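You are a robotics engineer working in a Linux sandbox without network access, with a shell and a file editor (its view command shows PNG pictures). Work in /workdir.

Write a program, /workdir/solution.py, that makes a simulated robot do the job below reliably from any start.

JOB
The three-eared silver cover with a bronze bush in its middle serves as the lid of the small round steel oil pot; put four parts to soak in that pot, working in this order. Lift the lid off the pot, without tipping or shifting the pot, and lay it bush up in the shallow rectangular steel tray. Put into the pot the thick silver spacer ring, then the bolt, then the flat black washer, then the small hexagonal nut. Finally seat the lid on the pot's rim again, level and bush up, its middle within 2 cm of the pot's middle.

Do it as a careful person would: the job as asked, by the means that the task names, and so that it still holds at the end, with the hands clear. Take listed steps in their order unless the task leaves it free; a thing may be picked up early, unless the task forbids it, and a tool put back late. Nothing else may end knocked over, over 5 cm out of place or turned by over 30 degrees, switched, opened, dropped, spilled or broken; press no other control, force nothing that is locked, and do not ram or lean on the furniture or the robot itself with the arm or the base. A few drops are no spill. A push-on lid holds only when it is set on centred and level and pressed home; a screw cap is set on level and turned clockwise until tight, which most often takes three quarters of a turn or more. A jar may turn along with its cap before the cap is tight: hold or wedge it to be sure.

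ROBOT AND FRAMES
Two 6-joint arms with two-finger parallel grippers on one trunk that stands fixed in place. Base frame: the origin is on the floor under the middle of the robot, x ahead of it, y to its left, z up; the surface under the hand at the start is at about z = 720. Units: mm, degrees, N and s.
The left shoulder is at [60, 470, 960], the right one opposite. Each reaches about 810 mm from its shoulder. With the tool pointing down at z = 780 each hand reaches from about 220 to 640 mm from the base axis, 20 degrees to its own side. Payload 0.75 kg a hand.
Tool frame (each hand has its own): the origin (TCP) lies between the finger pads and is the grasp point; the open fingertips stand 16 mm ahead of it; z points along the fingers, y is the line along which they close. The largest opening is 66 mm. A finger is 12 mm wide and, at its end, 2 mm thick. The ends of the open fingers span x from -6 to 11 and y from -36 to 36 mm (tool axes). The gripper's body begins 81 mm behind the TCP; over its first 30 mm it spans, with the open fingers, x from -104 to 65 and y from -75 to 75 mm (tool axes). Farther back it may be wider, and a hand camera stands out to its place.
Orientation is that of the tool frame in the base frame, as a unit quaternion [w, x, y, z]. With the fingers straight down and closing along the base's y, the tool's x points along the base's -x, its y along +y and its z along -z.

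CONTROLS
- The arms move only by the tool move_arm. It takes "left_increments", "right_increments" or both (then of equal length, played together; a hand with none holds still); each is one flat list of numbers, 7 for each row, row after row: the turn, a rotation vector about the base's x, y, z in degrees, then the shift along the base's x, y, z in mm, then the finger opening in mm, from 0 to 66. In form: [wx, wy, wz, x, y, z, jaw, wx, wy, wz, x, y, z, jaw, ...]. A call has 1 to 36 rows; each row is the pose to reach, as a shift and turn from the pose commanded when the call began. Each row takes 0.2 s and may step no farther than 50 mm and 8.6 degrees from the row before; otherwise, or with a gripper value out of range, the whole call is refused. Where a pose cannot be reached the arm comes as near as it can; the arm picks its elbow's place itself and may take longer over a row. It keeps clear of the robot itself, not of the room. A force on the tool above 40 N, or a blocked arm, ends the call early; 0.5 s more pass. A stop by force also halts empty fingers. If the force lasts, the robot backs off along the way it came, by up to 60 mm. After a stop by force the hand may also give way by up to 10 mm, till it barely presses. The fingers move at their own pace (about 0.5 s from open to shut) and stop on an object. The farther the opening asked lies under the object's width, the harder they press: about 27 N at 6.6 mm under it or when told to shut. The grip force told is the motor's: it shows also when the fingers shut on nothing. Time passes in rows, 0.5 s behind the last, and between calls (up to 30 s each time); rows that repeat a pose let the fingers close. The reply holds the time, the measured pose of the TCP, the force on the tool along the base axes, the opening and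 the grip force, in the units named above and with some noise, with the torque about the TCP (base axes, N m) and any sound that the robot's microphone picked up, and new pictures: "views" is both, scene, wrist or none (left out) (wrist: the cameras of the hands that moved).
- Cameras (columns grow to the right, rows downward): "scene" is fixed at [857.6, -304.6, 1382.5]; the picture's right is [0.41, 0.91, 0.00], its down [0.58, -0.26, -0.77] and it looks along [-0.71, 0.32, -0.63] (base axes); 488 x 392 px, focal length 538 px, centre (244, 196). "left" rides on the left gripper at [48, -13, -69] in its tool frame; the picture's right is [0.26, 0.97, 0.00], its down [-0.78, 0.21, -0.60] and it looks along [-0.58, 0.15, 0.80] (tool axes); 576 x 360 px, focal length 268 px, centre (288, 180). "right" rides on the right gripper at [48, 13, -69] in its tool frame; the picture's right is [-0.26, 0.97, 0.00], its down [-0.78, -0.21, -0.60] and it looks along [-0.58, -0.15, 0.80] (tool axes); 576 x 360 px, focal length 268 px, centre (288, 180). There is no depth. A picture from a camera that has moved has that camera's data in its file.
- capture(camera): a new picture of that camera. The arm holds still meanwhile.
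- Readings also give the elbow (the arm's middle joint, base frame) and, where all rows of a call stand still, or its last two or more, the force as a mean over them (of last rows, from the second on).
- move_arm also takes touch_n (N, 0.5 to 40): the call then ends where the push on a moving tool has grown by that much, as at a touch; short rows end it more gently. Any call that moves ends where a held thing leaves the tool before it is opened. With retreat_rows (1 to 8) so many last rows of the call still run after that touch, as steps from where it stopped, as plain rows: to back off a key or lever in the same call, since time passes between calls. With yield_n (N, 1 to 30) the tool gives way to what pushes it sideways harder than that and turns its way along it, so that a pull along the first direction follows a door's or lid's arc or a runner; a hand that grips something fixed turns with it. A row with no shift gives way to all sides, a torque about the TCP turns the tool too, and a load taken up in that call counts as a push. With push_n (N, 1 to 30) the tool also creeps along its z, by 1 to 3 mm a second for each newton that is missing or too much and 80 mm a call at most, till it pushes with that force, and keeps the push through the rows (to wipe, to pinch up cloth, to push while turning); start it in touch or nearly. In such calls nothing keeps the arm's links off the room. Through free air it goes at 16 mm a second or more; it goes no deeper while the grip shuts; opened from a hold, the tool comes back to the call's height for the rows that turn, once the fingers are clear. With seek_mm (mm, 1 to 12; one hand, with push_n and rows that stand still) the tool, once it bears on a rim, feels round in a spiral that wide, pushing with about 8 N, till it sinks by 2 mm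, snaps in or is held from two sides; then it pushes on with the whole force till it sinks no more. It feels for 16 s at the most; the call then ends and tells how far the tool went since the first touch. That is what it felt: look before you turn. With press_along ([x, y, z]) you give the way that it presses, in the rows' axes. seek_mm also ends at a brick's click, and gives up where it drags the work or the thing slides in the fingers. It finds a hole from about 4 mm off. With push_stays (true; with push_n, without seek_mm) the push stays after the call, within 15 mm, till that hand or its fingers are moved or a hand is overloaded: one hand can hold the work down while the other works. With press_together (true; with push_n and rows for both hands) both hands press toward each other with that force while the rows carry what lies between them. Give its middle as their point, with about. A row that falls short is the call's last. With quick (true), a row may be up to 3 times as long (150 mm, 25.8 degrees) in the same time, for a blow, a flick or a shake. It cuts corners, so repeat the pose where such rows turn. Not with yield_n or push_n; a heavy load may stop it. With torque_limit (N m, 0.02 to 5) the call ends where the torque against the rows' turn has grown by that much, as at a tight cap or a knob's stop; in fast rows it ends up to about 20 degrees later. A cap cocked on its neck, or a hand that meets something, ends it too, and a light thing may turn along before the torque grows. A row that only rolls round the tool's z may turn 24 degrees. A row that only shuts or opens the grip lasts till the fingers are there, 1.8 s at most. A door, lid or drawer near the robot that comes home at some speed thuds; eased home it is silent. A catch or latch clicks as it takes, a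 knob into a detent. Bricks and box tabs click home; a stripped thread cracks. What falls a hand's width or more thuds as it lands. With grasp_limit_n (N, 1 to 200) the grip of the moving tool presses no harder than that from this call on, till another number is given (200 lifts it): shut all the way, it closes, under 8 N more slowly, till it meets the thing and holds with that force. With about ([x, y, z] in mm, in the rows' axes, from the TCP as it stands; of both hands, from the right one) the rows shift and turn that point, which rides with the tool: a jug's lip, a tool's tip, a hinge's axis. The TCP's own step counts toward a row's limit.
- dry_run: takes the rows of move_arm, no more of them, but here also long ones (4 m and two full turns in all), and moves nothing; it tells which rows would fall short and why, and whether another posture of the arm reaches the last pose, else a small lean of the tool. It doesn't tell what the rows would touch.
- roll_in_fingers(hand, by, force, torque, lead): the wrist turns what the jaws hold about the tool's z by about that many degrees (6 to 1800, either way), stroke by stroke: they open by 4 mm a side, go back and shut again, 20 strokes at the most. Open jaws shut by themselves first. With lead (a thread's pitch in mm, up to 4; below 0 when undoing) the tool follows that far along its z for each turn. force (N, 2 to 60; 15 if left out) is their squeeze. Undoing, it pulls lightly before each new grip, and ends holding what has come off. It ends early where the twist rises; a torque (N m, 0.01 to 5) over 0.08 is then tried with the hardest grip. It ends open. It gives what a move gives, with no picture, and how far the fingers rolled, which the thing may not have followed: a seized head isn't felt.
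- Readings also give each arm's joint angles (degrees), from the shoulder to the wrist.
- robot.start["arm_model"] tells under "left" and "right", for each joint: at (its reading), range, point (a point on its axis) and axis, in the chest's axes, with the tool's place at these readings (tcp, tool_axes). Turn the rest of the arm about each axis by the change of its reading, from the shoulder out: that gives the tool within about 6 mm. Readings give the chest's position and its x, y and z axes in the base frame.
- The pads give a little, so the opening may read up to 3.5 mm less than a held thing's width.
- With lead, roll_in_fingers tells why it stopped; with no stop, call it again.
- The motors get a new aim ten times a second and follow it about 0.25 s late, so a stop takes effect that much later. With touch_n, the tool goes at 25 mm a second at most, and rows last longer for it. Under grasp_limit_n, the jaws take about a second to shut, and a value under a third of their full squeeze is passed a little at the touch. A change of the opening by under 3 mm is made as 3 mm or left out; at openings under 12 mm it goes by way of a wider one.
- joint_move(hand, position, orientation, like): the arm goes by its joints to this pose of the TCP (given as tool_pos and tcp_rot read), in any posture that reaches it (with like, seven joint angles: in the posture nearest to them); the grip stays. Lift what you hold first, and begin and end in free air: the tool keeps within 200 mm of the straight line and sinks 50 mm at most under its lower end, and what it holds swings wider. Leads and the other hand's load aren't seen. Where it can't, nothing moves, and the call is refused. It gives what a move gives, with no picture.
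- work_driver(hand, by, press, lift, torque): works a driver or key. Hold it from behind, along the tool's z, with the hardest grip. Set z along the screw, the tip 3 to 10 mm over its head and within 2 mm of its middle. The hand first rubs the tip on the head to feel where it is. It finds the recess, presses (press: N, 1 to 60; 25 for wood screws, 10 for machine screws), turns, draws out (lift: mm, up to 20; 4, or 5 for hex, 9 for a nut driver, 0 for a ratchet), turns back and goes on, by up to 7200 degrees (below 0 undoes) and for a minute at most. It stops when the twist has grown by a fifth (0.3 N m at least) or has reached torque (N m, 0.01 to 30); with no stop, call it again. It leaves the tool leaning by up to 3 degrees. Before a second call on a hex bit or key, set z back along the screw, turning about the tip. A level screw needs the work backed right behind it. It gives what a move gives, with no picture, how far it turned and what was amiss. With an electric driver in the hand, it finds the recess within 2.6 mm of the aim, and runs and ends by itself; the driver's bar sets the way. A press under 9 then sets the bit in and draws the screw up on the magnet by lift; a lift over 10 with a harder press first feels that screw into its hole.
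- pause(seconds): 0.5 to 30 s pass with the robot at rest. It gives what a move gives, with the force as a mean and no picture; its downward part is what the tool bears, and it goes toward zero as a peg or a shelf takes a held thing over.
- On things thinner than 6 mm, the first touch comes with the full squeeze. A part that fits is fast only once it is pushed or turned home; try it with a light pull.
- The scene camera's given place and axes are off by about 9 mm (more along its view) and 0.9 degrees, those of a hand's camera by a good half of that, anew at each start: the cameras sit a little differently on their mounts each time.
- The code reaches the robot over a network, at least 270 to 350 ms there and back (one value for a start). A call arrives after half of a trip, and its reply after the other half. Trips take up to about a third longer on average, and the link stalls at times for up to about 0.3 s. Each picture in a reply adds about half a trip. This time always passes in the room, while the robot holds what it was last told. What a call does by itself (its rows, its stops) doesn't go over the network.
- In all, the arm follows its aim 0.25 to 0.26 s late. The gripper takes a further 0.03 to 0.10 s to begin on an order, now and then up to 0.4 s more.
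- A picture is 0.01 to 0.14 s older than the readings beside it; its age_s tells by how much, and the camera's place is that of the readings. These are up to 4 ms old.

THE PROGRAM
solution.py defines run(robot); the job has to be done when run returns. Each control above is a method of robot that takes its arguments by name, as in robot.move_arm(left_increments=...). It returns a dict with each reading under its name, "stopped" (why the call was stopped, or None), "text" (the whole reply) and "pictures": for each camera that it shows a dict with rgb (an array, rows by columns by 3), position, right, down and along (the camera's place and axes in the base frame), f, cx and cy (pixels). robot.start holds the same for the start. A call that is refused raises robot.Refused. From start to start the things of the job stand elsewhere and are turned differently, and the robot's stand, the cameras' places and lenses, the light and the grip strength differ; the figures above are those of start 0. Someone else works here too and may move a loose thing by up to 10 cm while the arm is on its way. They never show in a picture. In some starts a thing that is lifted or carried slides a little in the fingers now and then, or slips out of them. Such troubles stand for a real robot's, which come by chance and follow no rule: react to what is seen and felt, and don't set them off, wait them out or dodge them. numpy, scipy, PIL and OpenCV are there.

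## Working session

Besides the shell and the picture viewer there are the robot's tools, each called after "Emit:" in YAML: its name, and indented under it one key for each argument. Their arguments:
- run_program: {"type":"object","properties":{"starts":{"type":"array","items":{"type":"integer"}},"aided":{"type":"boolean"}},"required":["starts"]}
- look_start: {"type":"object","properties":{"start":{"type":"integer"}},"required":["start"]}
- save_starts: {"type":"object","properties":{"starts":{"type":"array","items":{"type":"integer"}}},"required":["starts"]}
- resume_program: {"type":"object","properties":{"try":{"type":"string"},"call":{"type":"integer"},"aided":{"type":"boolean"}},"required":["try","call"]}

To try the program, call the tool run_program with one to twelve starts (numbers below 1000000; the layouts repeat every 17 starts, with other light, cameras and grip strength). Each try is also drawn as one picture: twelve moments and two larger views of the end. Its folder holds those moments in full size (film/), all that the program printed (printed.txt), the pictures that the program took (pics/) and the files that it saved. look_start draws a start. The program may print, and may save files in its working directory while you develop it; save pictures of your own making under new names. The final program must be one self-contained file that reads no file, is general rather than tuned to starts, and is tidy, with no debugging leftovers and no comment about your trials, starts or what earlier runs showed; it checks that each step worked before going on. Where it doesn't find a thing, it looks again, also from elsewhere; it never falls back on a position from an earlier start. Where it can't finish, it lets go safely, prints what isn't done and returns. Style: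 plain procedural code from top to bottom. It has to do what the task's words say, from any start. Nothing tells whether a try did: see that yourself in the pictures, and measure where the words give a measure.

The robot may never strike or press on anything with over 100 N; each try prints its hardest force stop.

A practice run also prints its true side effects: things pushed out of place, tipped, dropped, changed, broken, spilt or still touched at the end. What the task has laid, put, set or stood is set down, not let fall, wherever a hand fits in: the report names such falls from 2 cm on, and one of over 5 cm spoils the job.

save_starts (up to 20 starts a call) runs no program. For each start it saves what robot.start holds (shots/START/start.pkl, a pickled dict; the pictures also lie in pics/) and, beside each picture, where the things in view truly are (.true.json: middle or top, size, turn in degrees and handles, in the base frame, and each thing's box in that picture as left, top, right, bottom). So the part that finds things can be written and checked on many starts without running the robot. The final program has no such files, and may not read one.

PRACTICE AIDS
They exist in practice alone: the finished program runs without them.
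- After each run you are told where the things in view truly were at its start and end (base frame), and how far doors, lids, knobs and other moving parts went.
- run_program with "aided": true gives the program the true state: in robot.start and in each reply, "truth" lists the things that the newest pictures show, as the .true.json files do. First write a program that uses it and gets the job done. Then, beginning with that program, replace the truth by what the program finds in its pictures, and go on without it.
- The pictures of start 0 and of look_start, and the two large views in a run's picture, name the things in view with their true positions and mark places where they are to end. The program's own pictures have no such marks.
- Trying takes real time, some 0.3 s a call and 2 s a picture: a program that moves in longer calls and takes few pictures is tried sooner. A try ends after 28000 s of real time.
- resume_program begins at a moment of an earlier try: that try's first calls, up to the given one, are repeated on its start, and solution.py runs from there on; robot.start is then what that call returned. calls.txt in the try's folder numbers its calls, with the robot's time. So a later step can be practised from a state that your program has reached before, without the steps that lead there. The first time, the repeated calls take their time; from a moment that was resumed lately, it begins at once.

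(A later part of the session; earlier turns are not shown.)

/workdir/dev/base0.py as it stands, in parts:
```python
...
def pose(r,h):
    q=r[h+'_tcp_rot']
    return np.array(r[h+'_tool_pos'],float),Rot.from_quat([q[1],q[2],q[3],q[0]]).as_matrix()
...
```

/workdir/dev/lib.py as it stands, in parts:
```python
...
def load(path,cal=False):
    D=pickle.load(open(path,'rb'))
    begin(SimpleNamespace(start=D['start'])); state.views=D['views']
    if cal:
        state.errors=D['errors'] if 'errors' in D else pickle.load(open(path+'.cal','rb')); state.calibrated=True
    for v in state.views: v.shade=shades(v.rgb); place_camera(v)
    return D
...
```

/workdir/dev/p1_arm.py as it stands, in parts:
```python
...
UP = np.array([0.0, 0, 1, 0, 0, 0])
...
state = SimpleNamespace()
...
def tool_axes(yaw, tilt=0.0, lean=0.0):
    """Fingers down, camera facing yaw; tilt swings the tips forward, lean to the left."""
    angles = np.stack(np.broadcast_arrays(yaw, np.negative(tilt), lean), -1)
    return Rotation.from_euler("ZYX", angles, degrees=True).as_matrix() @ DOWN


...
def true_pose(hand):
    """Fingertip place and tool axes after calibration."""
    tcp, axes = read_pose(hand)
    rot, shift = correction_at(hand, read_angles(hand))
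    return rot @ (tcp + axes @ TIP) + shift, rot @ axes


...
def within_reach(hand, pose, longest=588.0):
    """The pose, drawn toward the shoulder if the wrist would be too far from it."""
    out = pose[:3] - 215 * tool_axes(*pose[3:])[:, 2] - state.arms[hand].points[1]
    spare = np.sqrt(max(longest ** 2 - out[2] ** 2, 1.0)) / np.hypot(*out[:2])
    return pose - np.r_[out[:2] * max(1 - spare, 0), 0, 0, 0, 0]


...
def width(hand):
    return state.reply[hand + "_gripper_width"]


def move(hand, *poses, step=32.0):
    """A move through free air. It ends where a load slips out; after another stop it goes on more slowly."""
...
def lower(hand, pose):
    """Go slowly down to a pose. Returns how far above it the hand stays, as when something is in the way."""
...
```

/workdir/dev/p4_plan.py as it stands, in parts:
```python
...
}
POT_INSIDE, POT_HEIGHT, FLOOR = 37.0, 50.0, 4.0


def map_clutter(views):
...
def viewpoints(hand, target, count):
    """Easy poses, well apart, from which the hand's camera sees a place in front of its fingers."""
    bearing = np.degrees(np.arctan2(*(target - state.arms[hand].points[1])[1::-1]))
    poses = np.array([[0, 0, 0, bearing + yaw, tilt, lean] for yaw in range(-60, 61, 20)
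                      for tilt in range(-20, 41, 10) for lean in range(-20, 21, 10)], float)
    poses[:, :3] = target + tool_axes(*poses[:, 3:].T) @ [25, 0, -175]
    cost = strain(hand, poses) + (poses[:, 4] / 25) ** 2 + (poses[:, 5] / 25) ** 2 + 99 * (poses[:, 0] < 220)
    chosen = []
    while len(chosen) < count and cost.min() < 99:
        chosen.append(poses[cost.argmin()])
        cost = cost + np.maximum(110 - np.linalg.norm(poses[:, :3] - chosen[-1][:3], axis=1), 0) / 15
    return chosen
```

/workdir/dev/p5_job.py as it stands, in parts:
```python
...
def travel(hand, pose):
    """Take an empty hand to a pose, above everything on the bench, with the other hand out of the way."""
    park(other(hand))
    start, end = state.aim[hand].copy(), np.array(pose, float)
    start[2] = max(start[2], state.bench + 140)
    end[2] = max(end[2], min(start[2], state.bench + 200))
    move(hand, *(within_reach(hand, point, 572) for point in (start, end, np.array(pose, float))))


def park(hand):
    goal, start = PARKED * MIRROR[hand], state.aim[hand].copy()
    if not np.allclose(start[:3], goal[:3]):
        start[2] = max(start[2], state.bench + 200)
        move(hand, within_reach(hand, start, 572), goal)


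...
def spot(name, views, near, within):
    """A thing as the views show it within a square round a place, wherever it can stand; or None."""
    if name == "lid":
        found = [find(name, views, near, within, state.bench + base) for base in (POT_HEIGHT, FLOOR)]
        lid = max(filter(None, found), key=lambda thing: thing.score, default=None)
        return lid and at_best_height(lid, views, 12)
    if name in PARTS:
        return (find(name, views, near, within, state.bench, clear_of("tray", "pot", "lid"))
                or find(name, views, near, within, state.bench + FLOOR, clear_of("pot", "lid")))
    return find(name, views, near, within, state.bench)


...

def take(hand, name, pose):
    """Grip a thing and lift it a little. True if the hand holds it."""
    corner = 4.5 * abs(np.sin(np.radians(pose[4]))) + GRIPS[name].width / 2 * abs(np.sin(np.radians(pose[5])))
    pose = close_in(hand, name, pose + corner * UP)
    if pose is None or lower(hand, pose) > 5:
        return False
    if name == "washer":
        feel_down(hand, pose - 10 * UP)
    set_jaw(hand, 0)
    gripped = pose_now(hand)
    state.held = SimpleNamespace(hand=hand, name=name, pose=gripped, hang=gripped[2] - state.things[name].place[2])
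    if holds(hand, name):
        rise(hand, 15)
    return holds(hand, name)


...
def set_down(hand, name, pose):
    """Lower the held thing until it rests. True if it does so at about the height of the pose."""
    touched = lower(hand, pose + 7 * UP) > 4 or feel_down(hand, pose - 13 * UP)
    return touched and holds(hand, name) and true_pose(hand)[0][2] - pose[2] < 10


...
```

```bash
cd /workdir && cat dev/p2_cal.py dev/p3_see.py
```

```text
# ------------------------------------------------------------------- cameras

# a finger's corners when the jaws are shut, tool frame
FINGER = np.array([[8, 0, 15.5], [-1, 0, 15.5], [8, 1.5, 15.5], [-1, 1.5, 15.5], [19.5, 25, -30], [-21, 25, -30],
                   [29, 29, -46], [30, 29, -55], [-30, 29, -55], [30, 3, -55], [-30, 3, -55], [29, 3, -46]])


def shades(rgb):
    """Log brightness and goldness of a picture, with the camera's colour cast taken out."""
    light = np.log(cv2.GaussianBlur(rgb.astype(np.float32), (0, 0), 0.6) + 20)
    light -= np.median(light[:120], (0, 1))
    red, green, blue = light.transpose(2, 0, 1)
    return np.dstack([light.mean(2), np.clip(2.5 * (np.minimum(red, green + 0.1) - blue), 0, 1)])


def place_camera(view):
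    """Give a view its camera's calibrated place and axes."""
    errors = state.errors[view.hand]
    rot, shift = correction_at(view.hand, view.angles)
    view.place = rot @ (view.read_place + view.read_axes @ errors[8:11]) + shift
    view.axes = rot @ view.read_axes @ turn(errors[11:14])
    tcp, axes = view.read_tool
    view.tcp, view.tool = rot @ tcp + shift, rot @ axes
    view.open = np.ones(view.rgb.shape[:2], np.uint8)
    for side in (-1, 1):
        corners = (FINGER + [0, view.width / 2, 0]) * [1, side, 1]
        hide(view, view.tcp + corners @ view.tool.T, 16 if state.calibrated else 36)


def hide(view, corners, margin):
    """Mark the part of a picture that a convex body with these corners covers."""
    outline = cv2.convexHull(pixels(view, corners).clip(-9000, 9000).astype(np.int32))
    cv2.fillConvexPoly(view.open, outline, 0)
    cv2.polylines(view.open, [outline], True, 0, margin)


def pixels(view, points):
    local = (points - view.place) @ view.axes
    return local[..., :2] / np.maximum(local[..., 2:], 2.0) * view.f + view.centre


def from_above(view, image, xs, ys, z):
    """An image of a view resampled on a level plane (rows along x), and where that is really seen."""
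    grid = np.stack(np.meshgrid(xs, ys, [z], indexing="ij"), -1)[:, :, 0]
    where = pixels(view, grid).astype(np.float32)
    seen = cv2.remap(view.open, where, None, cv2.INTER_NEAREST)
    return cv2.remap(image, where, None, cv2.INTER_CUBIC, borderMode=cv2.BORDER_REPLICATE), seen


def landmarks(view):
    """Distinct spots of a picture: rays in the camera's axes, rough places, and descriptors."""
    xs, ys, z = np.arange(190.0, 760), np.arange(-520.0, 520), BENCH + 20
    grey = cv2.cvtColor(view.rgb, cv2.COLOR_RGB2GRAY)
    grey = cv2.convertScaleAbs(grey, alpha=130 / np.median(grey[view.open > 0]))
    top, seen = from_above(view, grey, xs, ys, z)
    sift = cv2.SIFT_create(1500, contrastThreshold=0.015, enable_precise_upscale=True)
    spots = sift.detect(top, cv2.erode(seen, np.ones((11, 11), np.uint8)))
    spots = list({spot.pt: spot for spot in spots if spot.size < 20}.values())
    if not spots:
        return np.zeros((0, 3)), np.zeros((0, 3)), np.zeros((0, 128), np.float32)
    for spot in spots:
        spot.angle = 0
    spots, descriptors = sift.compute(top, spots)
    places = np.array([[xs[0] + spot.pt[1], ys[0] + spot.pt[0], z] for spot in spots])
    rays = (places - view.place) @ view.axes
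    rays /= np.linalg.norm(rays, axis=1, keepdims=True)
    descriptors /= np.linalg.norm(descriptors, axis=1, keepdims=True)
    return rays, places, descriptors


def pair_landmarks(views):
    """The same spot in two pictures: the views' numbers and the two rays, for each such pair."""
    marks = [landmarks(view) for view in views]
    pairs = []
    for i, (rays, places, descriptors) in enumerate(marks):
        for j, (other_rays, other_places, other_descriptors) in enumerate(marks[:i]):
            if min(len(rays), len(other_rays)) < 2:
                continue
            unlike = np.sqrt(np.maximum(2 - 2 * descriptors @ other_descriptors.T, 0))
            unlike[cdist(places, other_places) > 90] = 2
            best, (first, second) = unlike.argmin(1), np.partition(unlike, 1, axis=1)[:, :2].T
            good = (first < 0.7 * np.minimum(second, 0.75)) & (unlike.argmin(0)[best] == np.arange(len(best)))
            pairs += [(i, j, *rays[k], *other_rays[best[k]]) for k in np.flatnonzero(good)]
    return np.array(pairs).reshape(-1, 8)


def calibrate(views):
    """Fit joint offsets, sag and camera mounts so that rays to the same spot meet."""
    pairs = pair_landmarks(views)
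    first, second = pairs[:, :2].T.astype(int)
    groups = []
    for hand in HANDS:
        own = [i for i, view in enumerate(views) if view.hand == hand]
        tip, _, points, axes = forward(hand, [views[i].angles for i in own])
        groups.append((own, points, axes, gravity_torque(points, axes, tip),
                       np.array([views[i].read_place for i in own]), np.array([views[i].read_axes for i in own])))
    spread = np.tile([2.5, 1.0, 1.5, 4, 2, 2.5, 0.05, 0.1, 4, 4, 8, 0.5, 0.5, 0.5], 2)

    def misses(errors):
        places, frames = np.zeros((len(views), 3)), np.zeros((len(views), 3, 3))
        for own_errors, (own, points, axes, torque, read_places, read_axes) in zip(errors.reshape(2, -1), groups):
            rot, shift = correction(own_errors, points, axes, torque)
            places[own] = np.einsum("nij,nj->ni", rot, read_places + read_axes @ own_errors[8:11]) + shift
            frames[own] = rot @ read_axes @ turn(own_errors[11:14])
        ray = np.einsum("nij,nj->ni", frames[first], pairs[:, 2:5])
        other = np.einsum("nij,nj->ni", frames[second], pairs[:, 5:8])
        base = places[second] - places[first]
        normal, other_normal = np.cross(base, ray), np.cross(base, other)
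        return views[0].f * (normal * other).sum(1) / np.sqrt((normal ** 2 + other_normal ** 2).sum(1))

    errors = np.concatenate([state.errors[hand] for hand in HANDS])
    for scale in np.geomspace(3 if state.calibrated else 20, 0.5, 16):
        miss = misses(errors)
        weight = 0.6 * (scale / (scale ** 2 + miss ** 2) if state.calibrated else 1 / np.hypot(scale, miss))
        jac = np.stack([(misses(errors + 1e-4 * step) - miss) / 1e-4 for step in np.eye(len(errors))], 1)
        errors = errors - np.linalg.lstsq(np.vstack([jac * weight[:, None], np.diag(1 / spread)]),
                                          np.r_[miss * weight, errors / spread], rcond=None)[0]
    state.errors = dict(zip(HANDS, errors.reshape(2, -1)))
    state.calibrated = True
    for view in state.views:
        place_camera(view)
    return misses(errors)


# ------------------------------------------------------------ finding things
#
# Pictures are laid over each other on a level plane. Edges that truly lie at that height
# add up and are compared with a thing's outlines. An outline is a signed distance function
# of points in the plane, written as complex numbers x + iy.

def disc(radius):
    return lambda p: abs(p) - radius


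def hexagon(across):
    return lambda p: np.max([(p * np.exp(1j * np.pi * k / 3)).real for k in range(6)], 0) - across / 2


def box(length, width, middle=0.0):
    return lambda p: np.maximum(abs((p - middle).real) - length / 2, abs((p - middle).imag) - width / 2)


def bolt_shape(p):
    return np.minimum(box(60, 12)(p), box(10, 21, -26)(p))


def kind(outline, top, height, reach, enough, marks, turns=(0,), grain=1.0):
    """A thing's outline and top; the height, reach and least score of its marks; the turns and grain to try."""
    return SimpleNamespace(outline=outline, top=top, height=height, reach=reach, enough=enough, marks=marks,
                           turns=np.array(turns, float), grain=grain)


# "dark" and "bright" tell how the inside differs, "edge" is either, "plain" has no edges, "busy" has many inside
KINDS = {
    "lid": kind(disc(50), 31, 31, 18, 0.45, [("dark", disc(10.5)), ("edge", disc(14)), ("gold", disc(12.2))]),
    "pot": kind(disc(40), 50, 50, 44, 0.4, [("edge", disc(37)), ("edge", disc(40))]),
    "tray": kind(box(170, 210), 25, 25, 145, 0.43,
                 [("edge", box(168, 4, 103j)), ("edge", box(168, 4, -103j)),
                  ("edge", box(4, 208, 83)), ("edge", box(4, 208, -83))], range(0, 180, 3), 2.0),
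    "spacer": kind(disc(21), 16, 16, 25, 0.57, [("dark", disc(9)), ("edge", disc(21)), ("plain", disc(15))]),
    "bolt": kind(bolt_shape, 17, 8, 44, 0.41,
                 [("busy", bolt_shape), ("bright", box(52, 5, 3)), ("dark", lambda p: bolt_shape(p) - 3)],
                 range(0, 360, 6)),
    "washer": kind(disc(12.5), 3, 2.5, 20, 0.55, [("bright", disc(9.3)), ("dark", disc(12.5)), ("plain", disc(4))]),
    "nut": kind(disc(9.5), 8, 7, 22, 0.56, [("dark", disc(4.2)), ("bright", hexagon(15)), ("plain", disc(17))],
                range(0, 60, 10)),
}


def edges(view, xs, ys, z):
    """A view on a level plane: its edges (pointing to the brighter side, at most 1 long), goldness, what is seen."""
    top, seen = from_above(view, view.shade, xs, ys, z)
    grey = np.ascontiguousarray(top[..., 0])
    slope = (cv2.Scharr(grey, -1, 0, 1) + 1j * cv2.Scharr(grey, -1, 1, 0)) / 32
    return seen * slope / np.hypot(abs(slope), 0.03), top[..., 1], seen


def layer(views, xs, ys, z):
    """What the views agree on at height z: signed edges, unsigned edges, edge strength, goldness."""
    total, weights = np.zeros((4, len(xs), len(ys)), np.complex64), np.zeros((len(xs), len(ys)), np.float32)
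    for view in views:
        signed, gold, seen = edges(view, xs, ys, z)
        above = view.place[2] - z
        square = (xs[:, None] - view.place[0]) ** 2 + (ys - view.place[1]) ** 2 + above ** 2
        weight = (seen * (250 * max(above, 0) / square) ** 2).astype(np.float32)
        total += weight * np.array([signed, signed ** 2, abs(signed) ** 2, gold])
        weights += weight
    return total / (weights + 0.02)


def stencil(mark, outline, points):
    """The layer channel that shows a mark, and the weights that measure it."""
    distance = outline(points)
    band = np.exp(-(distance / abs(points[0, 1] - points[0, 0])) ** 2)
    normal = np.gradient(distance, axis=0) + 1j * np.gradient(distance, axis=1)
    normal /= abs(normal) + 1e-9
    if mark == "busy":
        inside, outside = (distance < 0) & (distance > -5), (distance > 0) & (distance < 5)
        return 2, (1.5 * (inside / inside.sum() - outside / outside.sum())).astype(np.complex64)
    channel, pattern = {"dark": (0, normal), "bright": (0, -normal), "edge": (1, normal ** 2),
                        "plain": (2, 1), "gold": (3, 1)}[mark]
    return channel, (band * pattern / band.sum()).astype(np.complex64)


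def likeness(name, views, xs, ys, base, turns):
    """For each place of a grid: how much it looks like the thing standing at height base, and its best turn."""
    model = KINDS[name]
    count = int(model.reach / model.grain)
    ticks = np.arange(-count, count + 1) * model.grain
    wide = [axis[0] + np.arange(-count, len(axis) + count) * model.grain for axis in (xs, ys)]
    size = [next_fast_len(len(axis)) for axis in wide]
    spectra = fft2(layer(views, *wide, base + model.height), size)
    best, best_turn = np.zeros((len(xs), len(ys))), np.zeros((len(xs), len(ys)))
    for yaw in turns:
        points = (ticks[:, None] + 1j * ticks) * np.exp(-1j * np.radians(yaw))
        score = 1.0
        for mark, outline in model.marks:
            channel, weights = stencil(mark, outline, points)
            answer = ifft2(spectra[channel] * fft2(weights, size).conj()).real[:len(xs), :len(ys)]
            score = score * np.clip(1 - answer if mark == "plain" else answer, 0, 1)
        best_turn[score > best] = yaw
        best = np.maximum(best, score)
    return best ** (1 / len(model.marks)), best_turn


def summit(values, ticks):
    """Where evenly spaced values peak, between the ticks."""
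    i = int(np.argmax(values))
    if not 0 < i < len(values) - 1:
        return ticks[i]
    before, top, after = values[i - 1:i + 2]
    return ticks[i] + (ticks[1] - ticks[0]) * (after - before) / (4 * top - 2 * before - 2 * after + 1e-12)


def best_match(name, views, near, within, base, turns, allowed=None):
    ticks = np.arange(-within, within + 0.1, KINDS[name].grain)
    xs, ys = near[0] + ticks, near[1] + ticks
    xs = xs[xs > 170]
    score, yaws = likeness(name, views, xs, ys, base, turns)
    if allowed:
        score = score * allowed(xs[:, None] + 1j * ys)
    i, j = np.unravel_index(score.argmax(), score.shape)
    place = np.array([summit(score[:, j], xs), summit(score[i], ys), base])
    return SimpleNamespace(name=name, place=place, yaw=yaws[i, j], score=score[i, j])


def at_best_height(thing, views, span):
    """The thing with the height at which the views agree best."""
    bases = thing.place[2] + np.arange(-span, span + 0.1, 1.5)
    scores = [best_match(thing.name, views, thing.place, 3 + span // 2, base, [thing.yaw]).score for base in bases]
    return best_match(thing.name, views, thing.place, 3 + span // 2, summit(scores, bases), [thing.yaw])


def find(name, views, near, within, base, allowed=None, sure=1.0):
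    """The thing, standing at height base within a square round a place, or None."""
    turns = KINDS[name].turns
    thing = best_match(name, views, near, within, base, turns, allowed)
    if len(turns) > 1:
        thing = best_match(name, views, thing.place, 4, base, thing.yaw + turns[1] * np.linspace(-1, 1, 9))
    return thing if thing.score > sure * KINDS[name].enough else None
```

```bash
cd /workdir; cat dev/hook.py; cat dev/audit.py; cat dev/lib.py; cat dev/drop.py; ls; ls dev; nproc
```

```text
# ---- development only
import pickle, traceback, functools
np.set_printoptions(precision=1, suppress=True, linewidth=200)
_out = open('trace.txt', 'w')
_T = {}
_N = {'lid':'bearing end cover','pot':'assembly oil pot','tray':'steel drip tray','spacer':'steel spacer','bolt':'bolt','washer':'black steel washer','nut':'nut'}
_calls = [0]
def _log(*a): print('%3d %5.1f' % (_calls[0], state.reply['time_s']), *a, file=_out, flush=True)
def _fmt(x):
    if isinstance(x, SimpleNamespace) and hasattr(x, 'score'): return '%s%s y%.0f s%.2f' % (x.name, x.place, x.yaw, x.score)
    if isinstance(x, SimpleNamespace): return 'view'
    if isinstance(x, list): return '[%d]' % len(x)
    if isinstance(x, float): return '%.1f' % x
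    if callable(x): return ''
    return str(x)
def _trace(name, after=False):
    if name not in globals(): return
    f = globals()[name]
    def g(*a, **k):
        r = f(*a, **k)
        extra = ''
        if after:
            h = a[0]; extra = 'miss %s w %.1f F %s' % ((pose_now(h) - state.aim[h])[:3], state.reply[h + '_gripper_width'], np.round(state.reply[h + '_force']))
        _log(name, *map(_fmt, a), '->', _fmt(r), extra)
        return r
    globals()[name] = g
for _n in ('lower', 'feel_down', 'rise', 'set_jaw', 'carry'): _trace(_n, True)
for _n in ('find', 'at_best_height', 'close_in', 'take', 'seat_in_pot', 'allowed', 'seek', 'soak', 'lay_lid', 'lower_lid', 'still_there', 'set_down', 'put_back', 'lower_into_pot', 'gained'): _trace(_n)
_look = look
def look(hand):
    v = _look(hand); v.tag = traceback.extract_stack()[-2].name; v.truth = dict(_T); v.call = _calls[0]
    if v.tag != 'survey': _log('look', hand, v.tag, 'view', len(state.views) - 1)
    return v
_run = run
def run(robot):
    def note(r):
        for t in r.get('truth', []):
            if 'centre' in t:
                o = _T.get(t['name'])
                if o and t['name'] in _N.values() and (np.abs(np.subtract(o['centre'], t['centre'])).max() > 1.5 or abs(o['tilt'] - t['tilt']) > 1.5):
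                    d = min(np.linalg.norm(np.subtract(r.get(h + '_tool_pos', state.reply[h + '_tool_pos']), o['centre'])) for h in HANDS)
                    held = min(np.linalg.norm(np.subtract(r.get(h + '_tool_pos', state.reply[h + '_tool_pos']), t['centre'])) for h in HANDS) < 45
                    _log('   truth' if held else '   MOVED', t['name'], t['centre'], 'yaw', t['yaw'], 'tilt', t['tilt'], '' if held else 'from %s, hand %.0f away' % (o['centre'], d))
                _T[t['name']] = t
    class R:
        start = robot.start
        Refused = robot.Refused
        def __getattr__(s, n):
            def g(**k):
                r = getattr(robot, n)(**k); _calls[0] += 1; note(r)
                if r.get('stopped') or 'as far as the arm' in r['text']: _log('STOP', r.get('stopped') or [l for l in r['text'].split('\n') if 'as far as' in l])
                for line in r['text'].split('\n'):
                    if 'sound' in line or 'heard' in line: _log('SOUND', line)
                if n == 'dry_run' and 'would fall short' in r['text']: _log('DRY', r['text'][:300])
                return r
            return g
    note(robot.start)
    try:
        _run(R())
    except Exception:
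        print(traceback.format_exc()[-900:])
    finally:
        for v in state.views: v.shade = v.open = None
        pickle.dump(dict(start=robot.start, views=state.views, truth=_T, errors=state.errors, bench=state.bench,
                         things=getattr(state, 'things', None), clutter=getattr(state, 'clutter', None)), open('log.pkl', 'wb'))
import sys,re,glob,pickle,numpy as np
N={'lid':'bearing end cover','pot':'assembly oil pot','tray':'steel drip tray','spacer':'steel spacer','bolt':'bolt','washer':'black steel washer','nut':'nut'}
for d in sorted(glob.glob('/workdir/runs/%s_start*'%sys.argv[1]),key=lambda s:int(s.split('start')[1])):
    D=pickle.load(open(d+'/log.pkl','rb')); T=D['truth']; L=open(d+'/trace.txt').read().split('\n')
    pot=np.array(T[N['pot']]['centre']); lid=np.array(T[N['lid']]['centre'])
    s='%-5s lid off %.0f dz %.0f tilt %d |'%(d.split('start')[1],np.hypot(*(lid-pot)[:2]),lid[2]-pot[2]-35,T[N['lid']]['tilt'])
    for n in ('spacer','bolt','washer','nut'):
        c=np.array(T[N[n]]['centre']); zs=[];rel=None
        for l in L:
            m=re.search(r'(truth|MOVED) %s \[[-\d.]+, [-\d.]+, ([\d.]+)\]'%N[n],l)
            if m: zs.append(float(m[2]))
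            if 'lower_into_pot' in l and ' %s '%n in l and 'True' in l: rel=zs[-1]
        s+=' %s r%.0f z%.0f fall %s |'%(n[0],np.hypot(*(c-pot)[:2]),c[2],'%.0f'%(rel-c[2]) if rel else '-')
    print(s,'slips',sum('left the tool' in l for l in L),'t',L[-2][4:10])
    for l in L:
        if re.search(r'STOP|SOUND|close_in.*None|(take|still_there|set_down|seek|lower_into_pot) .*-> False',l): print('     ',l[:135])
        m=re.search(r'MOVED (.*?) \[(.*?)\].*from \[(.*?)\], hand (\d+)',l)
        if m:
            a,b=eval(m[2]),eval(m[3])
            if np.hypot(a[0]-pot[0],a[1]-pot[1])>37 or m[1] in (N['lid'],N['pot']): print('     ',l[:135])
import os
os.environ['OMP_NUM_THREADS']=os.environ['OPENBLAS_NUM_THREADS']='1'
import glob,pickle,sys,time,os
import numpy as np
np.set_printoptions(precision=2,suppress=True,linewidth=170)
exec(''.join(open(f).read() for f in sorted(glob.glob('/workdir/dev/p[0-9]_*.py'))))
def load(path,cal=False):
    D=pickle.load(open(path,'rb'))
    begin(SimpleNamespace(start=D['start'])); state.views=D['views']
    if cal:
        state.errors=D['errors'] if 'errors' in D else pickle.load(open(path+'.cal','rb')); state.calibrated=True
    for v in state.views: v.shade=shades(v.rgb); place_camera(v)
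    return D
def logs(pat='runs/00[4-6]_start*/log.pkl'):
    return sorted(glob.glob('/workdir/'+pat),key=lambda s:int(s.split('start')[1].split('/')[0]))
def ringpos(v,P,rad,kind):
    s=.25; a=np.arange(-32,32,s)
    t,seen=from_above(v,v.rgb,P[0]+a,P[1]+a,P[2]); t=t.astype(np.float32)
    if seen[60:-60,60:-60].min()==0: return None
    f=-t.mean(2) if kind=='dark' else (t[...,0]+t[...,1])/2-t[...,2]
    b=np.arange(-18,18.01,s); rr=np.hypot(*np.meshgrid(b,b))
    T=((rr>rad[0])&(rr<rad[1])).astype(np.float32)
    m=cv2.matchTemplate(f,T,cv2.TM_CCOEFF_NORMED); i,j=np.unravel_index(m.argmax(),m.shape)
    return P+[a[i]+18,a[j]+18,0] if m.max()>.6 else None
def tri(views,P,rad,kind):
    A=np.zeros((3,3));b=np.zeros(3);c=0
    for v in views:
        W=ringpos(v,P,rad,kind)
        if W is None: continue
        d=W-v.place;d/=np.linalg.norm(d)
        if d[2]>-.75: continue
        M=np.eye(3)-np.outer(d,d);A+=M;b+=M@v.place;c+=1
    return np.linalg.solve(A,b)-P if c>2 else None
def offset(D):
    V=[v for v in state.views if v.tag=='survey'][:20]; T=getattr(V[-1],'truth',D['truth'])
    o=[tri(V,np.r_[T['black steel washer']['centre'][:2],722.5],(9.3,12.5),'dark'),tri(V,np.r_[T['bronze bush']['centre'][:2],801.],(10,14),'gold')]
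    return np.mean([a for a in o if a is not None],0)
def fusedrgb(V,xs,ys,z):
    S=0;W=1e-9
    for v in V:
        t,seen=from_above(v,v.rgb,xs,ys,z)
        d2=(xs[:,None]-v.place[0])**2+(ys[None]-v.place[1])**2+(v.place[2]-z)**2
        w=(seen*((v.place[2]-z)/d2*250)**2)[...,None]
        S=S+t/np.median(v.rgb[v.open>0],0)*w;W=W+w
    return (S/W*130).clip(0,255).astype(np.uint8)

NAMES={'lid':'bearing end cover','pot':'assembly oil pot','tray':'steel drip tray','spacer':'steel spacer','bolt':'bolt','washer':'black steel washer','nut':'nut'}
def pmap(job,items):
    from multiprocessing import Pool
    cv2.setNumThreads(1)
    with Pool(2) as p:
        for s in p.imap(job,items): print(s,flush=True)
def plots(grid,w=300,h=240,out='/workdir/m.png'):
    # grid: rows of (title, [(xs,ys,bgr),...])
    rows=[]
    for row in grid:
        ims=[]
        for title,sets in row:
            im=np.full((h,w,3),255,np.uint8)
            X=np.concatenate([np.ravel(s[0]) for s in sets]);Y=np.concatenate([np.ravel(s[1]) for s in sets])
            x0,x1,y0,y1=X.min(),X.max()+1e-9,Y.min(),Y.max()+1e-9
            P=lambda x,y:(int(10+(x-x0)/(x1-x0)*(w-20)),int(h-10-(y-y0)/(y1-y0)*(h-34)))
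            cv2.line(im,P(x0,0),P(x1,0),(200,200,200));cv2.line(im,P(0,y0),P(0,y1),(200,200,200))
            for xs,ys,c in sets:
                for x,y in zip(xs,ys): cv2.circle(im,P(x,y),2,c,-1)
            cv2.putText(im,'%s x%.1f..%.1f y%.2f..%.2f'%(title,x0,x1,y0,y1),(3,14),0,.42,(0,0,0),1)
            cv2.rectangle(im,(0,0),(w-1,h-1),(0,0,0));ims.append(im)
        rows.append(np.hstack(ims))
    cv2.imwrite(out,np.vstack(rows))
def joint_lag(hand,q,read,cmd):
    tip,rot,_,_=forward(hand,q)
    rt=read[0]+read[1]@TIP; ct=cmd[0]+cmd[1]@TIP
    a,ok=inverse(hand,[tip,tip+ct-rt],[rot,cmd[1]@read[1].T@rot])
    return a[1]-a[0], np.linalg.norm(tip-rt)

# ---- development only: deliberate drops
_rng = np.random.default_rng()
def _drop(hand, name, pose, dist, clear=22):
    """carry, but open the fingers once the tool has gone dist mm"""
    start, end = state.aim[hand].copy(), pose.copy()
    start[2] = end[2] = state.bench + POT_HEIGHT + clear + state.held.hang
    way = way_to(hand, np.array([start, end]), 22)
    gone = np.cumsum([0] + [np.linalg.norm(b[0] - a[0]) for a, b in zip(way, way[1:])])
    k = min(int(np.searchsorted(gone, dist)), len(way) - 3, 30)
    rows = np.array(rows_for(hand, way[:k + 3])[hand + '_increments']).reshape(-1, 7)
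    rows[k:, 6] = min(width(hand) + 14, 66)
    state.reply = state.robot.move_arm(**{hand + '_increments': rows.ravel().tolist()})
    state.command[hand] = way[k + 2]
    state.aim[hand] = pose_now(hand)
    send(hand, [state.command[hand]] * 4)
    _log('DROP', name, 'after', round(float(gone[k])))
def _tag(views, tag):
    for v in views: v.tag = tag
def _experiment(robot):
    begin(robot)
    state.bench, state.things, state.opened, state.held, state.pot_seen_at = BENCH, {}, False, None, np.zeros(3)
    take_stock()
    for name in ('nut', 'spacer', 'washer', 'bolt'):
        for i in range({'nut': 4, 'spacer': 3, 'washer': 2, 'bolt': 2}[name]):
            try:
                home = state.things[name].place
                away = home[:2] - state.things['pot'].place[:2]
                hand, pose = pick_up(name, state.things['pot'].place + [0, 0, 20])
                if np.hypot(*away) < 150: pose[:2] = home[:2] + 120 * (np.array([360, -200]) - home[:2]) / np.hypot(*(np.array([360, -200]) - home[:2]))
                _drop(hand, name, pose, _rng.uniform(30, 100))
                place = put_back()
                views = look_round(place); _tag(views, 'drop ' + name)
                thing = spot(name, views, place, 130)
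                t = _T[_N[name]]
                _log('RESULT', name, t['centre'], 'tilt', t['tilt'], 'found', _fmt(thing))
                if not thing: break
                note(thing)
            except RuntimeError as e:
                _log('RESULT', name, e); break
    for i in range(4):
        hand, pose = pick_up('lid', state.things['tray'].place + [0, 0, FLOOR])
        state.opened = True
        _drop(hand, 'lid', pose, _rng.uniform(15, 75))
        place = put_back()
        views = look_round(place, 4); _tag(views, 'drop lid')
        thing = spot('lid', views[:3], place, 130)
        t = _T[_N['lid']]
        _log('RESULT lid', t['centre'], 'tilt', t['tilt'], 'bush', _T['bronze bush']['centre'], 'pot', _T[_N['pot']]['centre'], 'found', _fmt(thing))
        if t['tilt'] > 5 or not thing: break
        note(thing)
        lay_lid('pot', POT_HEIGHT, 7)
_run = _experiment
dev
dev_bak1
good_v1.py
m.png
m_left.png
m_lid.png
m_right.png
m_scene0.png
m_scene1.png
pics
runs
shots
solution.py
start0
summ.py
audit.py
ba.py
ba2.py
ba3.py
base0.py
brief.sh
build.sh
drop.py
e1.py
e2.py
e3.py
e4.py
exp_fric.py
exp_track.py
fg.py
hook.py
lag.py
lib.py
old_p1_v1.txt
p1_arm.py
p2_cal.py
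p3_see.py
p4_plan.py
p5_job.py
pick.py
plat.py
show.py
sv.py
t10.py
t11.py
t12.py
t13.py
t14.py
t2.py
t20.py
t21.py
t22.py
t23.py
t24.py
t25.py
t26.py
t3.py
t4.py
t5.py
t6.py
t7.py
t8.py
t9.py
t_cal.py
2
```

```bash
cd /workdir && ls shots | head -30; python3 - <<'E'
import json,glob
seen={}
for s in range(17):
    for f in glob.glob('/workdir/shots/%d/**/*.true.json'%s,recursive=True):
        d=json.load(open(f))
        L=d if isinstance(d,list) else d.get('things',d)
        for t in L:
            seen.setdefault(t['name'],{})[s]=t
for n,v in seen.items():
    t=next(iter(v.values()))
    print(n,len(v),{k:t[k] for k in t if k not in('name','box')})
E
```

```text
0
1
10
11
12
13
14
15
16
2
3
4
5
6
7
8
9
bearing end cover 17 {'centre': [400.0, -40.0, 780.0], 'size': [84.0, 84.0, 20.0], 'yaw': -90.0, 'tilt': 0, 'foot_top_z': [770.0, 790.0]}
steel drip tray 17 {'centre': [313.0, 227.0, 732.0], 'size': [170.0, 210.0, 25.0], 'yaw': 7.0, 'tilt': 0, 'foot_top_z': [720.0, 745.0]}
steel spacer 17 {'centre': [325.0, -94.0, 728.0], 'size': [42.0, 42.0, 16.0], 'yaw': 87.0, 'tilt': 0, 'foot_top_z': [720.0, 736.0]}
assembly oil pot 17 {'centre': [400.0, -40.0, 745.0], 'size': [80.0, 80.0, 50.0], 'yaw': -90.0, 'tilt': 0, 'foot_top_z': [720.0, 770.0]}
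bolt 17 {'centre': [327.0, -323.0, 729.0], 'size': [58.0, 20.0, 17.0], 'yaw': -76.0, 'tilt': 0, 'foot_top_z': [720.0, 737.0]}
black steel washer 16 {'centre': [262.0, -214.0, 721.0], 'size': [25.0, 25.0, 3.0], 'yaw': 49.0, 'tilt': 0, 'foot_top_z': [720.0, 723.0]}
nut 17 {'centre': [289.0, 69.0, 724.0], 'size': [19.0, 16.0, 8.0], 'yaw': -73.0, 'tilt': 0, 'foot_top_z': [720.0, 728.0]}
bronze bush 17 {'centre': [400.0, -40.0, 791.0], 'moves': 'slides', 'axis': [0.0, 0.0, -1.0], 'now': 0.0, 'shut_open': [0.0, 11.0]}
black clamp lever 17 {'centre': [530.0, 29.0, 794.0], 'handles': [[530.0, 9.0, 799.0]], 'moves': 'turns', 'axis': [0.0, 0.0, 1.0], 'pivot': [530.0, 45.0, 775.0], 'now': 0.0, 'shut_open': [0.0, 90.0]}
gauge power key 13 {'centre': [578.0, -330.0, 855.0], 'handles': [[576.0, -330.0, 855.0]], 'moves': 'slides', 'axis': [1.0, 0.0, 0.0], 'now': -0.0, 'shut_open': [0.0, 2.0]}
red air valve 16 {'centre': [546.0, 170.0, 794.0], 'handles': [[566.0, 170.0, 799.0]], 'moves': 'turns', 'axis': [0.0, 0.0, 1.0], 'pivot': [530.0, 170.0, 775.0], 'now': 90.0, 'shut_open': [0.0, 90.0]}
gauge lifting lever 11 {'centre': [595.0, -374.0, 858.0], 'handles': [[568.0, -378.0, 858.0]], 'moves': 'turns', 'axis': [0.0, 1.0, 0.0], 'pivot': [620.0, -356.0, 858.0], 'now': -0.0, 'shut_open': [0.0, 60.0]}
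gauge plunger 12 {'centre': [590.0, -330.0, 801.0], 'moves': 'slides', 'axis': [0.0, 0.0, 1.0], 'now': -0.0, 'shut_open': [0.0, 37.0]}
taper roller bearing 12 {'centre': [510.0, 280.0, 735.0], 'size': [55.0, 55.0, 22.0], 'yaw': 0.0, 'tilt': 0, 'foot_top_z': [724.0, 746.0]}
bearing outer ring 7 {'centre': [605.0, 278.0, 732.0], 'size': [69.0, 66.0, 16.0], 'yaw': -90.0, 'tilt': 0, 'foot_top_z': [724.0, 740.0]}
blue parts tray 1 {'centre': [494.0, 490.0, 729.0], 'size': [340.0, 200.0, 18.0], 'yaw': -90.0, 'tilt': 0, 'foot_top_z': [720.0, 738.0]}
plugs drawer 1 {'centre': [486.0, 230.0, 597.0], 'handles': [[312.0, 230.0, 605.0]], 'moves': 'slides', 'axis': [-1.0, 0.0, 0.0], 'now': 0.0, 'shut_open': [0.0, 360.0]}
bolts drawer 1 {'centre': [294.0, -110.0, 597.0], 'handles': [[171.0, 13.0, 605.0]], 'moves': 'slides', 'axis': [-0.71, 0.71, 0.0], 'now': 0.0, 'shut_open': [0.0, 360.0]}
```

View /workdir/start0/pics/000_scene.png

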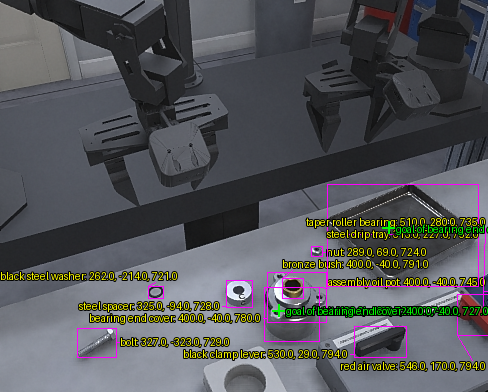

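```bash
cd /workdir && python3 - <<'E'
import json,glob,pickle
for s in range(17):
    T={}
    for f in glob.glob('/workdir/shots/%d/**/*.true.json'%s,recursive=True):
        d=json.load(open(f))
        L=d if isinstance(d,list) else d.get('things',d)
        for t in L: T[t['name']]=t
    for f in glob.glob('/workdir/runs/00[4-6]_start%d/log.pkl'%s):
        T.update({k:v for k,v in pickle.load(open(f,'rb'))['truth'].items() if k not in T})
    g=lambda n:[int(x) for x in T[n]['centre'][:2]] if n in T else None
    print(s,'key',g('gauge power key'),'plunger',g('gauge plunger'),'lever',g('gauge lifting lever'),'pot',g('assembly oil pot'),'tray',g('steel drip tray'),'s',g('steel spacer'),'b',g('bolt'),'w',g('black steel washer'),'n',g('nut'))
E
ls runs; ls runs/016_start37 | head
```

```text
0 key [578, -330] plunger [590, -330] lever [595, -374] pot [400, -40] tray [313, 227] s [325, -94] b [327, -323] w [262, -214] n [289, 69]
1 key [628, -380] plunger [640, -380] lever [645, -424] pot [402, 0] tray [328, 231] s [365, -167] b [472, -226] w [251, -107] n [270, -3]
2 key [578, -380] plunger [590, -380] lever [595, -424] pot [347, 0] tray [287, 180] s [464, -62] b [394, -272] w [261, 1] n [303, -68]
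3 key [578, -380] plunger [590, -380] lever [595, -424] pot [400, -36] tray [318, 213] s [402, -171] b [398, -274] w [322, -136] n [282, 3]
4 key [578, -430] plunger [590, -430] lever [595, -474] pot [400, -86] tray [288, 150] s [369, -196] b [249, -168] w [326, -128] n [313, -186]
5 key [628, -430] plunger [640, -430] lever [645, -474] pot [400, -50] tray [413, 115] s [337, -269] b [269, -332] w [256, -268] n [309, -67]
6 key [578, -380] plunger [590, -380] lever [595, -424] pot [400, -25] tray [312, 297] s [338, -146] b [381, -338] w [268, -85] n [356, 40]
7 key [578, -380] plunger [590, -380] lever [595, -424] pot [328, 0] tray [261, 190] s [402, -217] b [233, -226] w [290, -188] n [266, -97]
8 key [578, -330] plunger [590, -330] lever [595, -374] pot [334, 50] tray [274, 230] s [315, -75] b [365, -169] w [267, 45] n [256, 112]
9 key [578, -380] plunger [590, -380] lever [595, -424] pot [400, -61] tray [290, 119] s [353, -157] b [379, -245] w [280, -286] n [275, -97]
10 key [728, -330] plunger [740, -330] lever [745, -374] pot [490, 50] tray [419, 252] s [357, -92] b [412, -280] w [354, -2] n [387, 76]
11 key [678, -380] plunger [690, -380] lever [695, -424] pot [500, -50] tray [397, 263] s [398, -234] b [456, -214] w [367, -134] n [435, -96]
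12 key [628, -430] plunger [640, -430] lever [645, -474] pot [400, -50] tray [320, 248] s [529, -179] b [283, -133] w [255, -244] n [334, -131]
13 key [423, -324] plunger [431, -332] lever [404, -367] pot [529, 34] tray [558, 227] s [407, -95] b [342, -153] w [411, 15] n [450, 129]
14 key [628, -430] plunger [640, -430] lever [645, -474] pot [450, -22] tray [383, 197] s [436, -144] b [393, -325] w [302, -43] n [254, 81]
15 key [578, -380] plunger [590, -380] lever None pot [350, 0] tray [347, 146] s [354, -89] b [292, -258] w [255, -137] n [285, -25]
16 key [423, -395] plunger [431, -403] lever [404, -438] pot [545, -21] tray [620, 227] s [520, -113] b [344, -211] w [437, -44] n [361, 66]
002_start0
003_start0
004_start0
005_start1
005_start2
005_start3
005_start4
005_start5
005_start6
005_start7
005_start8
006_start10
006_start11
006_start12
006_start13
006_start14
006_start15
006_start16
006_start9
007_start0
008_start0
008_start3
008_start9
009_start0
009_start9
010_start0
011_start5
012_start0
012_start1
012_start2
012_start3
013_start17
013_start21
013_start28
013_start30
014_start17
015_start19
015_start22
015_start23
015_start24
015_start25
015_start26
015_start27
015_start29
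016_start34
016_start37
016_start40
016_start42
016_start44
016_start46
calls.txt
film
film.png
log.pkl
pics
printed.txt
solution.py
trace.txt
```

```bash
cd /workdir && rm -rf dev_bak2 && cp -r dev dev_bak2 && python3 - <<'E'
import re
def sub(f,a,b):
    s=open(f).read(); assert s.count(a)==1,(f,a,s.count(a)); open(f,'w').write(s.replace(a,b))
p4,p5='dev/p4_plan.py','dev/p5_job.py'
sub(p4,"POT_INSIDE, POT_HEIGHT, FLOOR = 37.0, 50.0, 4.0\n","POT_INSIDE, POT_HEIGHT, FLOOR = 37.0, 50.0, 4.0\nHEADROOM = 195.0    # empty fingers travel this high over the bench\n")
sub(p4,"""    poses[:, :3] = target + tool_axes(*poses[:, 3:].T) @ [25, 0, -175]
""","""    axes = tool_axes(*poses[:, 3:].T)
    beside = target + 25 * axes[:, :, 0]
    poses[:, :3] = beside + axes[:, :, 2] * (state.bench + HEADROOM - beside[:, 2:]) / axes[:, 2:, 2]
""")
sub(p5,"""    start[2] = max(start[2], state.bench + 140)
    end[2] = max(end[2], min(start[2], state.bench + 200))
    move(hand, *(within_reach(hand, point, 572) for point in (start, end, np.array(pose, float))))
""","""    start[2], end[2] = np.maximum([start[2], end[2]], state.bench + HEADROOM)
    move(hand, *(within_reach(hand, point, 572) for point in (start, end, np.array(pose, float))))
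""")
sub(p5,"start[2] = max(start[2], state.bench + 200)","start[2] = max(start[2], state.bench + HEADROOM)")
sub(p5,"for base in (POT_HEIGHT, FLOOR)]","for base in np.linspace(FLOOR, POT_HEIGHT, 4)]")
sub(p5,'''    if pose is None or lower(hand, pose) > 5:
        return False
''','''    if pose is None:
        return False
    if lower(hand, pose) > 5:
        note_obstacle(hand)
        return False
''')
sub(p5,'''def take(hand, name, pose):''','''def note_obstacle(hand):
    """Count the places of the fingertips as clutter, since something has stopped them there."""
    tip, axes = true_pose(hand)
    ends = [tip + axes @ [x, side * width(hand) / 2, -3] for x in (-4, -1, 1, 4) for side in (-1, 1)]
    state.clutter = np.vstack([state.clutter, ends])


def take(hand, name, pose):''')
sub(p5,"touched = lower(hand, pose + 7 * UP) > 4 or","touched = lower(hand, pose + 7 * UP) > 6 or")
sub(p5,"true_pose(hand)[0][2] - pose[2] < 10","true_pose(hand)[0][2] - pose[2] < 16")
E
grep -n "lay_lid" -A16 dev/p5_job.py | sed -n 1,20p; grep -n "lid\|STOP\|SOUND" runs/013_start30/trace.txt | cut -c1-170 | head -70
```

```text
249:def lay_lid(onto, height, slack):
250-    """Lay the lid on the middle of the tray or of the pot, level and within slack of that middle."""
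251-    for _ in range(TRIES):
252-        goal = state.things[onto].place + [0, 0, height]
253-        hand, pose = pick_up("lid", goal)
254-        state.opened = True
255-        if carry(hand, "lid", pose, 45 if onto == "pot" else 22) and lower_lid(hand, pose, onto, goal):
256-            let_go(hand, OPEN)
257-            search("lid", goal)
258-        else:
259-            search("lid", put_back())
260-            search(onto, goal)
261-        miss = state.things["lid"].place - state.things[onto].place - [0, 0, height]
262-        if np.hypot(*miss[:2]) < slack and abs(miss[2]) < 4:
263-            return
264-    raise RuntimeError(f"the lid doesn't come to rest on the {onto}")
265-
--
343:        lay_lid("tray", FLOOR, 20)
344-        left_to_do.pop(0)
1: 44  97.4 find lid [20] [440.   0.] 450 770.0 -> lid[535.1  31.8 770. ] y0 s0.78 
2: 44  97.4 find lid [20] [440.   0.] 450 724.0 -> None 
3: 44  97.4 at_best_height lid[535.1  31.8 770. ] y0 s0.78 [20] 12 -> lid[535.3  31.9 769.6] y0 s0.78 
12: 49 135.7 find lid [1] [535.3  31.9 769.6] 30 769.6 -> lid[535.6  31.7 769.6] y0 s0.79 
14: 51 138.8 close_in left lid [535.3  31.9 782.7 -40.   21.    0. ] -> [535.9  31.6 782.7 -40.   21.    0. ] 
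19: 55 146.1 take left lid [535.3  31.9 781.1 -40.   21.    0. ] -> True 
21: 56 150.6 carry left lid [566.  225.5 735.1 -40.   21.    0. ] 22 -> True miss [ 0.4 -0.5  1.5] w 53.2 F [14. -8. -7.]
24: 59 155.4 look left lower_lid view 23
25: 59 155.4 find lid [1] [566.6 225.1 806.8] 14 794.1 -> lid[568.1 223.8 794.1] y0 s0.72 
35: 63 165.3 set_down left lid [564.5 226.8 736.3 -40.   21.    0. ] -> True 
36: 63 165.3 lower_lid left [566.  225.5 735.1 -40.   21.    0. ] tray [566.  225.5 723.6] 20 -> True 
42: 74 193.9 find lid [3] [566.  225.5 723.6] 130 769.6 -> None 
43: 74 193.9 find lid [3] [566.  225.5 723.6] 130 723.6 -> lid[567.6 223.5 723.6] y0 s0.64 
44: 74 193.9 at_best_height lid[567.6 223.5 723.6] y0 s0.64 [3] 12 -> lid[567.9 224.4 725.5] y0 s0.70 
45: 74 193.9 seek lid [566.  225.5 723.6] -> True 
46: 74 193.9 lay_lid tray 4.0 20 -> None 
101:120 288.0 STOP stopped in row 5 (right hand): the held thing left the tool; the commanded pose is now the measured one
128:149 357.4 STOP stopped in row 3 (right hand): the held thing left the tool; the commanded pose is now the measured one
273:263 595.3 find lid [1] [567.9 224.4 725.5] 30 725.5 -> lid[567.1 224.5 725.5] y0 s0.74 
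275:265 598.1 close_in left lid [567.9 224.4 738.6 -40.   21.    0. ] -> [567.1 224.5 738.6 -40.   21.    0. ] 
280:269 605.6 take left lid [567.9 224.4 737.  -40.   21.    0. ] -> True 
282:270 605.6 STOP stopped in row 6 (left hand): the held thing left the tool; the commanded pose is now the measured one
283:271 610.2 carry left lid [535.6  32.5 781.1 -40.   21.    0. ] 45 -> False miss [ 3.9 -2.9 13. ] w 0.0 F [-3.  0. -9.]
284:271 610.2 carry left lid [567.1 224.1 738.9 -40.6  21.4   0.1] -> False miss [ 3.9 -2.9 13. ] w 0.0 F [-3.  0. -9.]
291:280 631.1 find lid [3] [572.  220.9 719.6] 130 769.6 -> None 
292:280 631.1 find lid [3] [572.  220.9 719.6] 130 723.6 -> lid[567.1 223.1 723.6] y0 s0.68 
293:280 631.1 at_best_height lid[567.1 223.1 723.6] y0 s0.68 [3] 12 -> lid[566.4 223.7 725.3] y0 s0.72 
294:280 631.1 seek lid [572.  220.9 719.6] -> True 
303:291 654.2 find lid [1] [566.4 223.7 725.3] 30 725.3 -> lid[566.2 223.5 725.3] y0 s0.71 
305:293 657.0 close_in left lid [566.4 223.7 738.4 -40.   21.    0. ] -> [565.9 223.8 738.4 -40.   21.    0. ] 
310:297 664.3 take left lid [566.4 223.7 736.8 -40.   21.    0. ] -> True 
312:298 669.8 carry left lid [535.8  32.2 781.1 -40.   21.    0. ] 45 -> True miss [ 0.1  0.  -1.9] w 52.6 F [-23.  22.  -2.]
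315:301 673.8 look left lower_lid view 80
316:301 673.8 find lid [1] [536.4  31.6 825.4] 14 812.8 -> lid[535.5  31.3 812.8] y0 s0.79 
325:305 682.2 set_down left lid [536.7  32.5 782.3 -40.   21.    0. ] -> True 
326:305 682.2 lower_lid left [535.8  32.2 781.1 -40.   21.    0. ] pot [535.8  32.2 769.6] 7 -> True 
332:315 704.8 find lid [3] [535.8  32.2 769.6] 130 769.6 -> lid[538.9  29.9 769.6] y0 s0.81 
333:315 704.8 find lid [3] [535.8  32.2 769.6] 130 723.6 -> None 
334:315 704.8 at_best_height lid[538.9  29.9 769.6] y0 s0.81 [3] 12 -> lid[538.6  30.1 770.4] y0 s0.81 
335:315 704.8 seek lid [535.8  32.2 769.6] -> True 
336:315 704.8 lay_lid pot 50.0 7 -> None 
```

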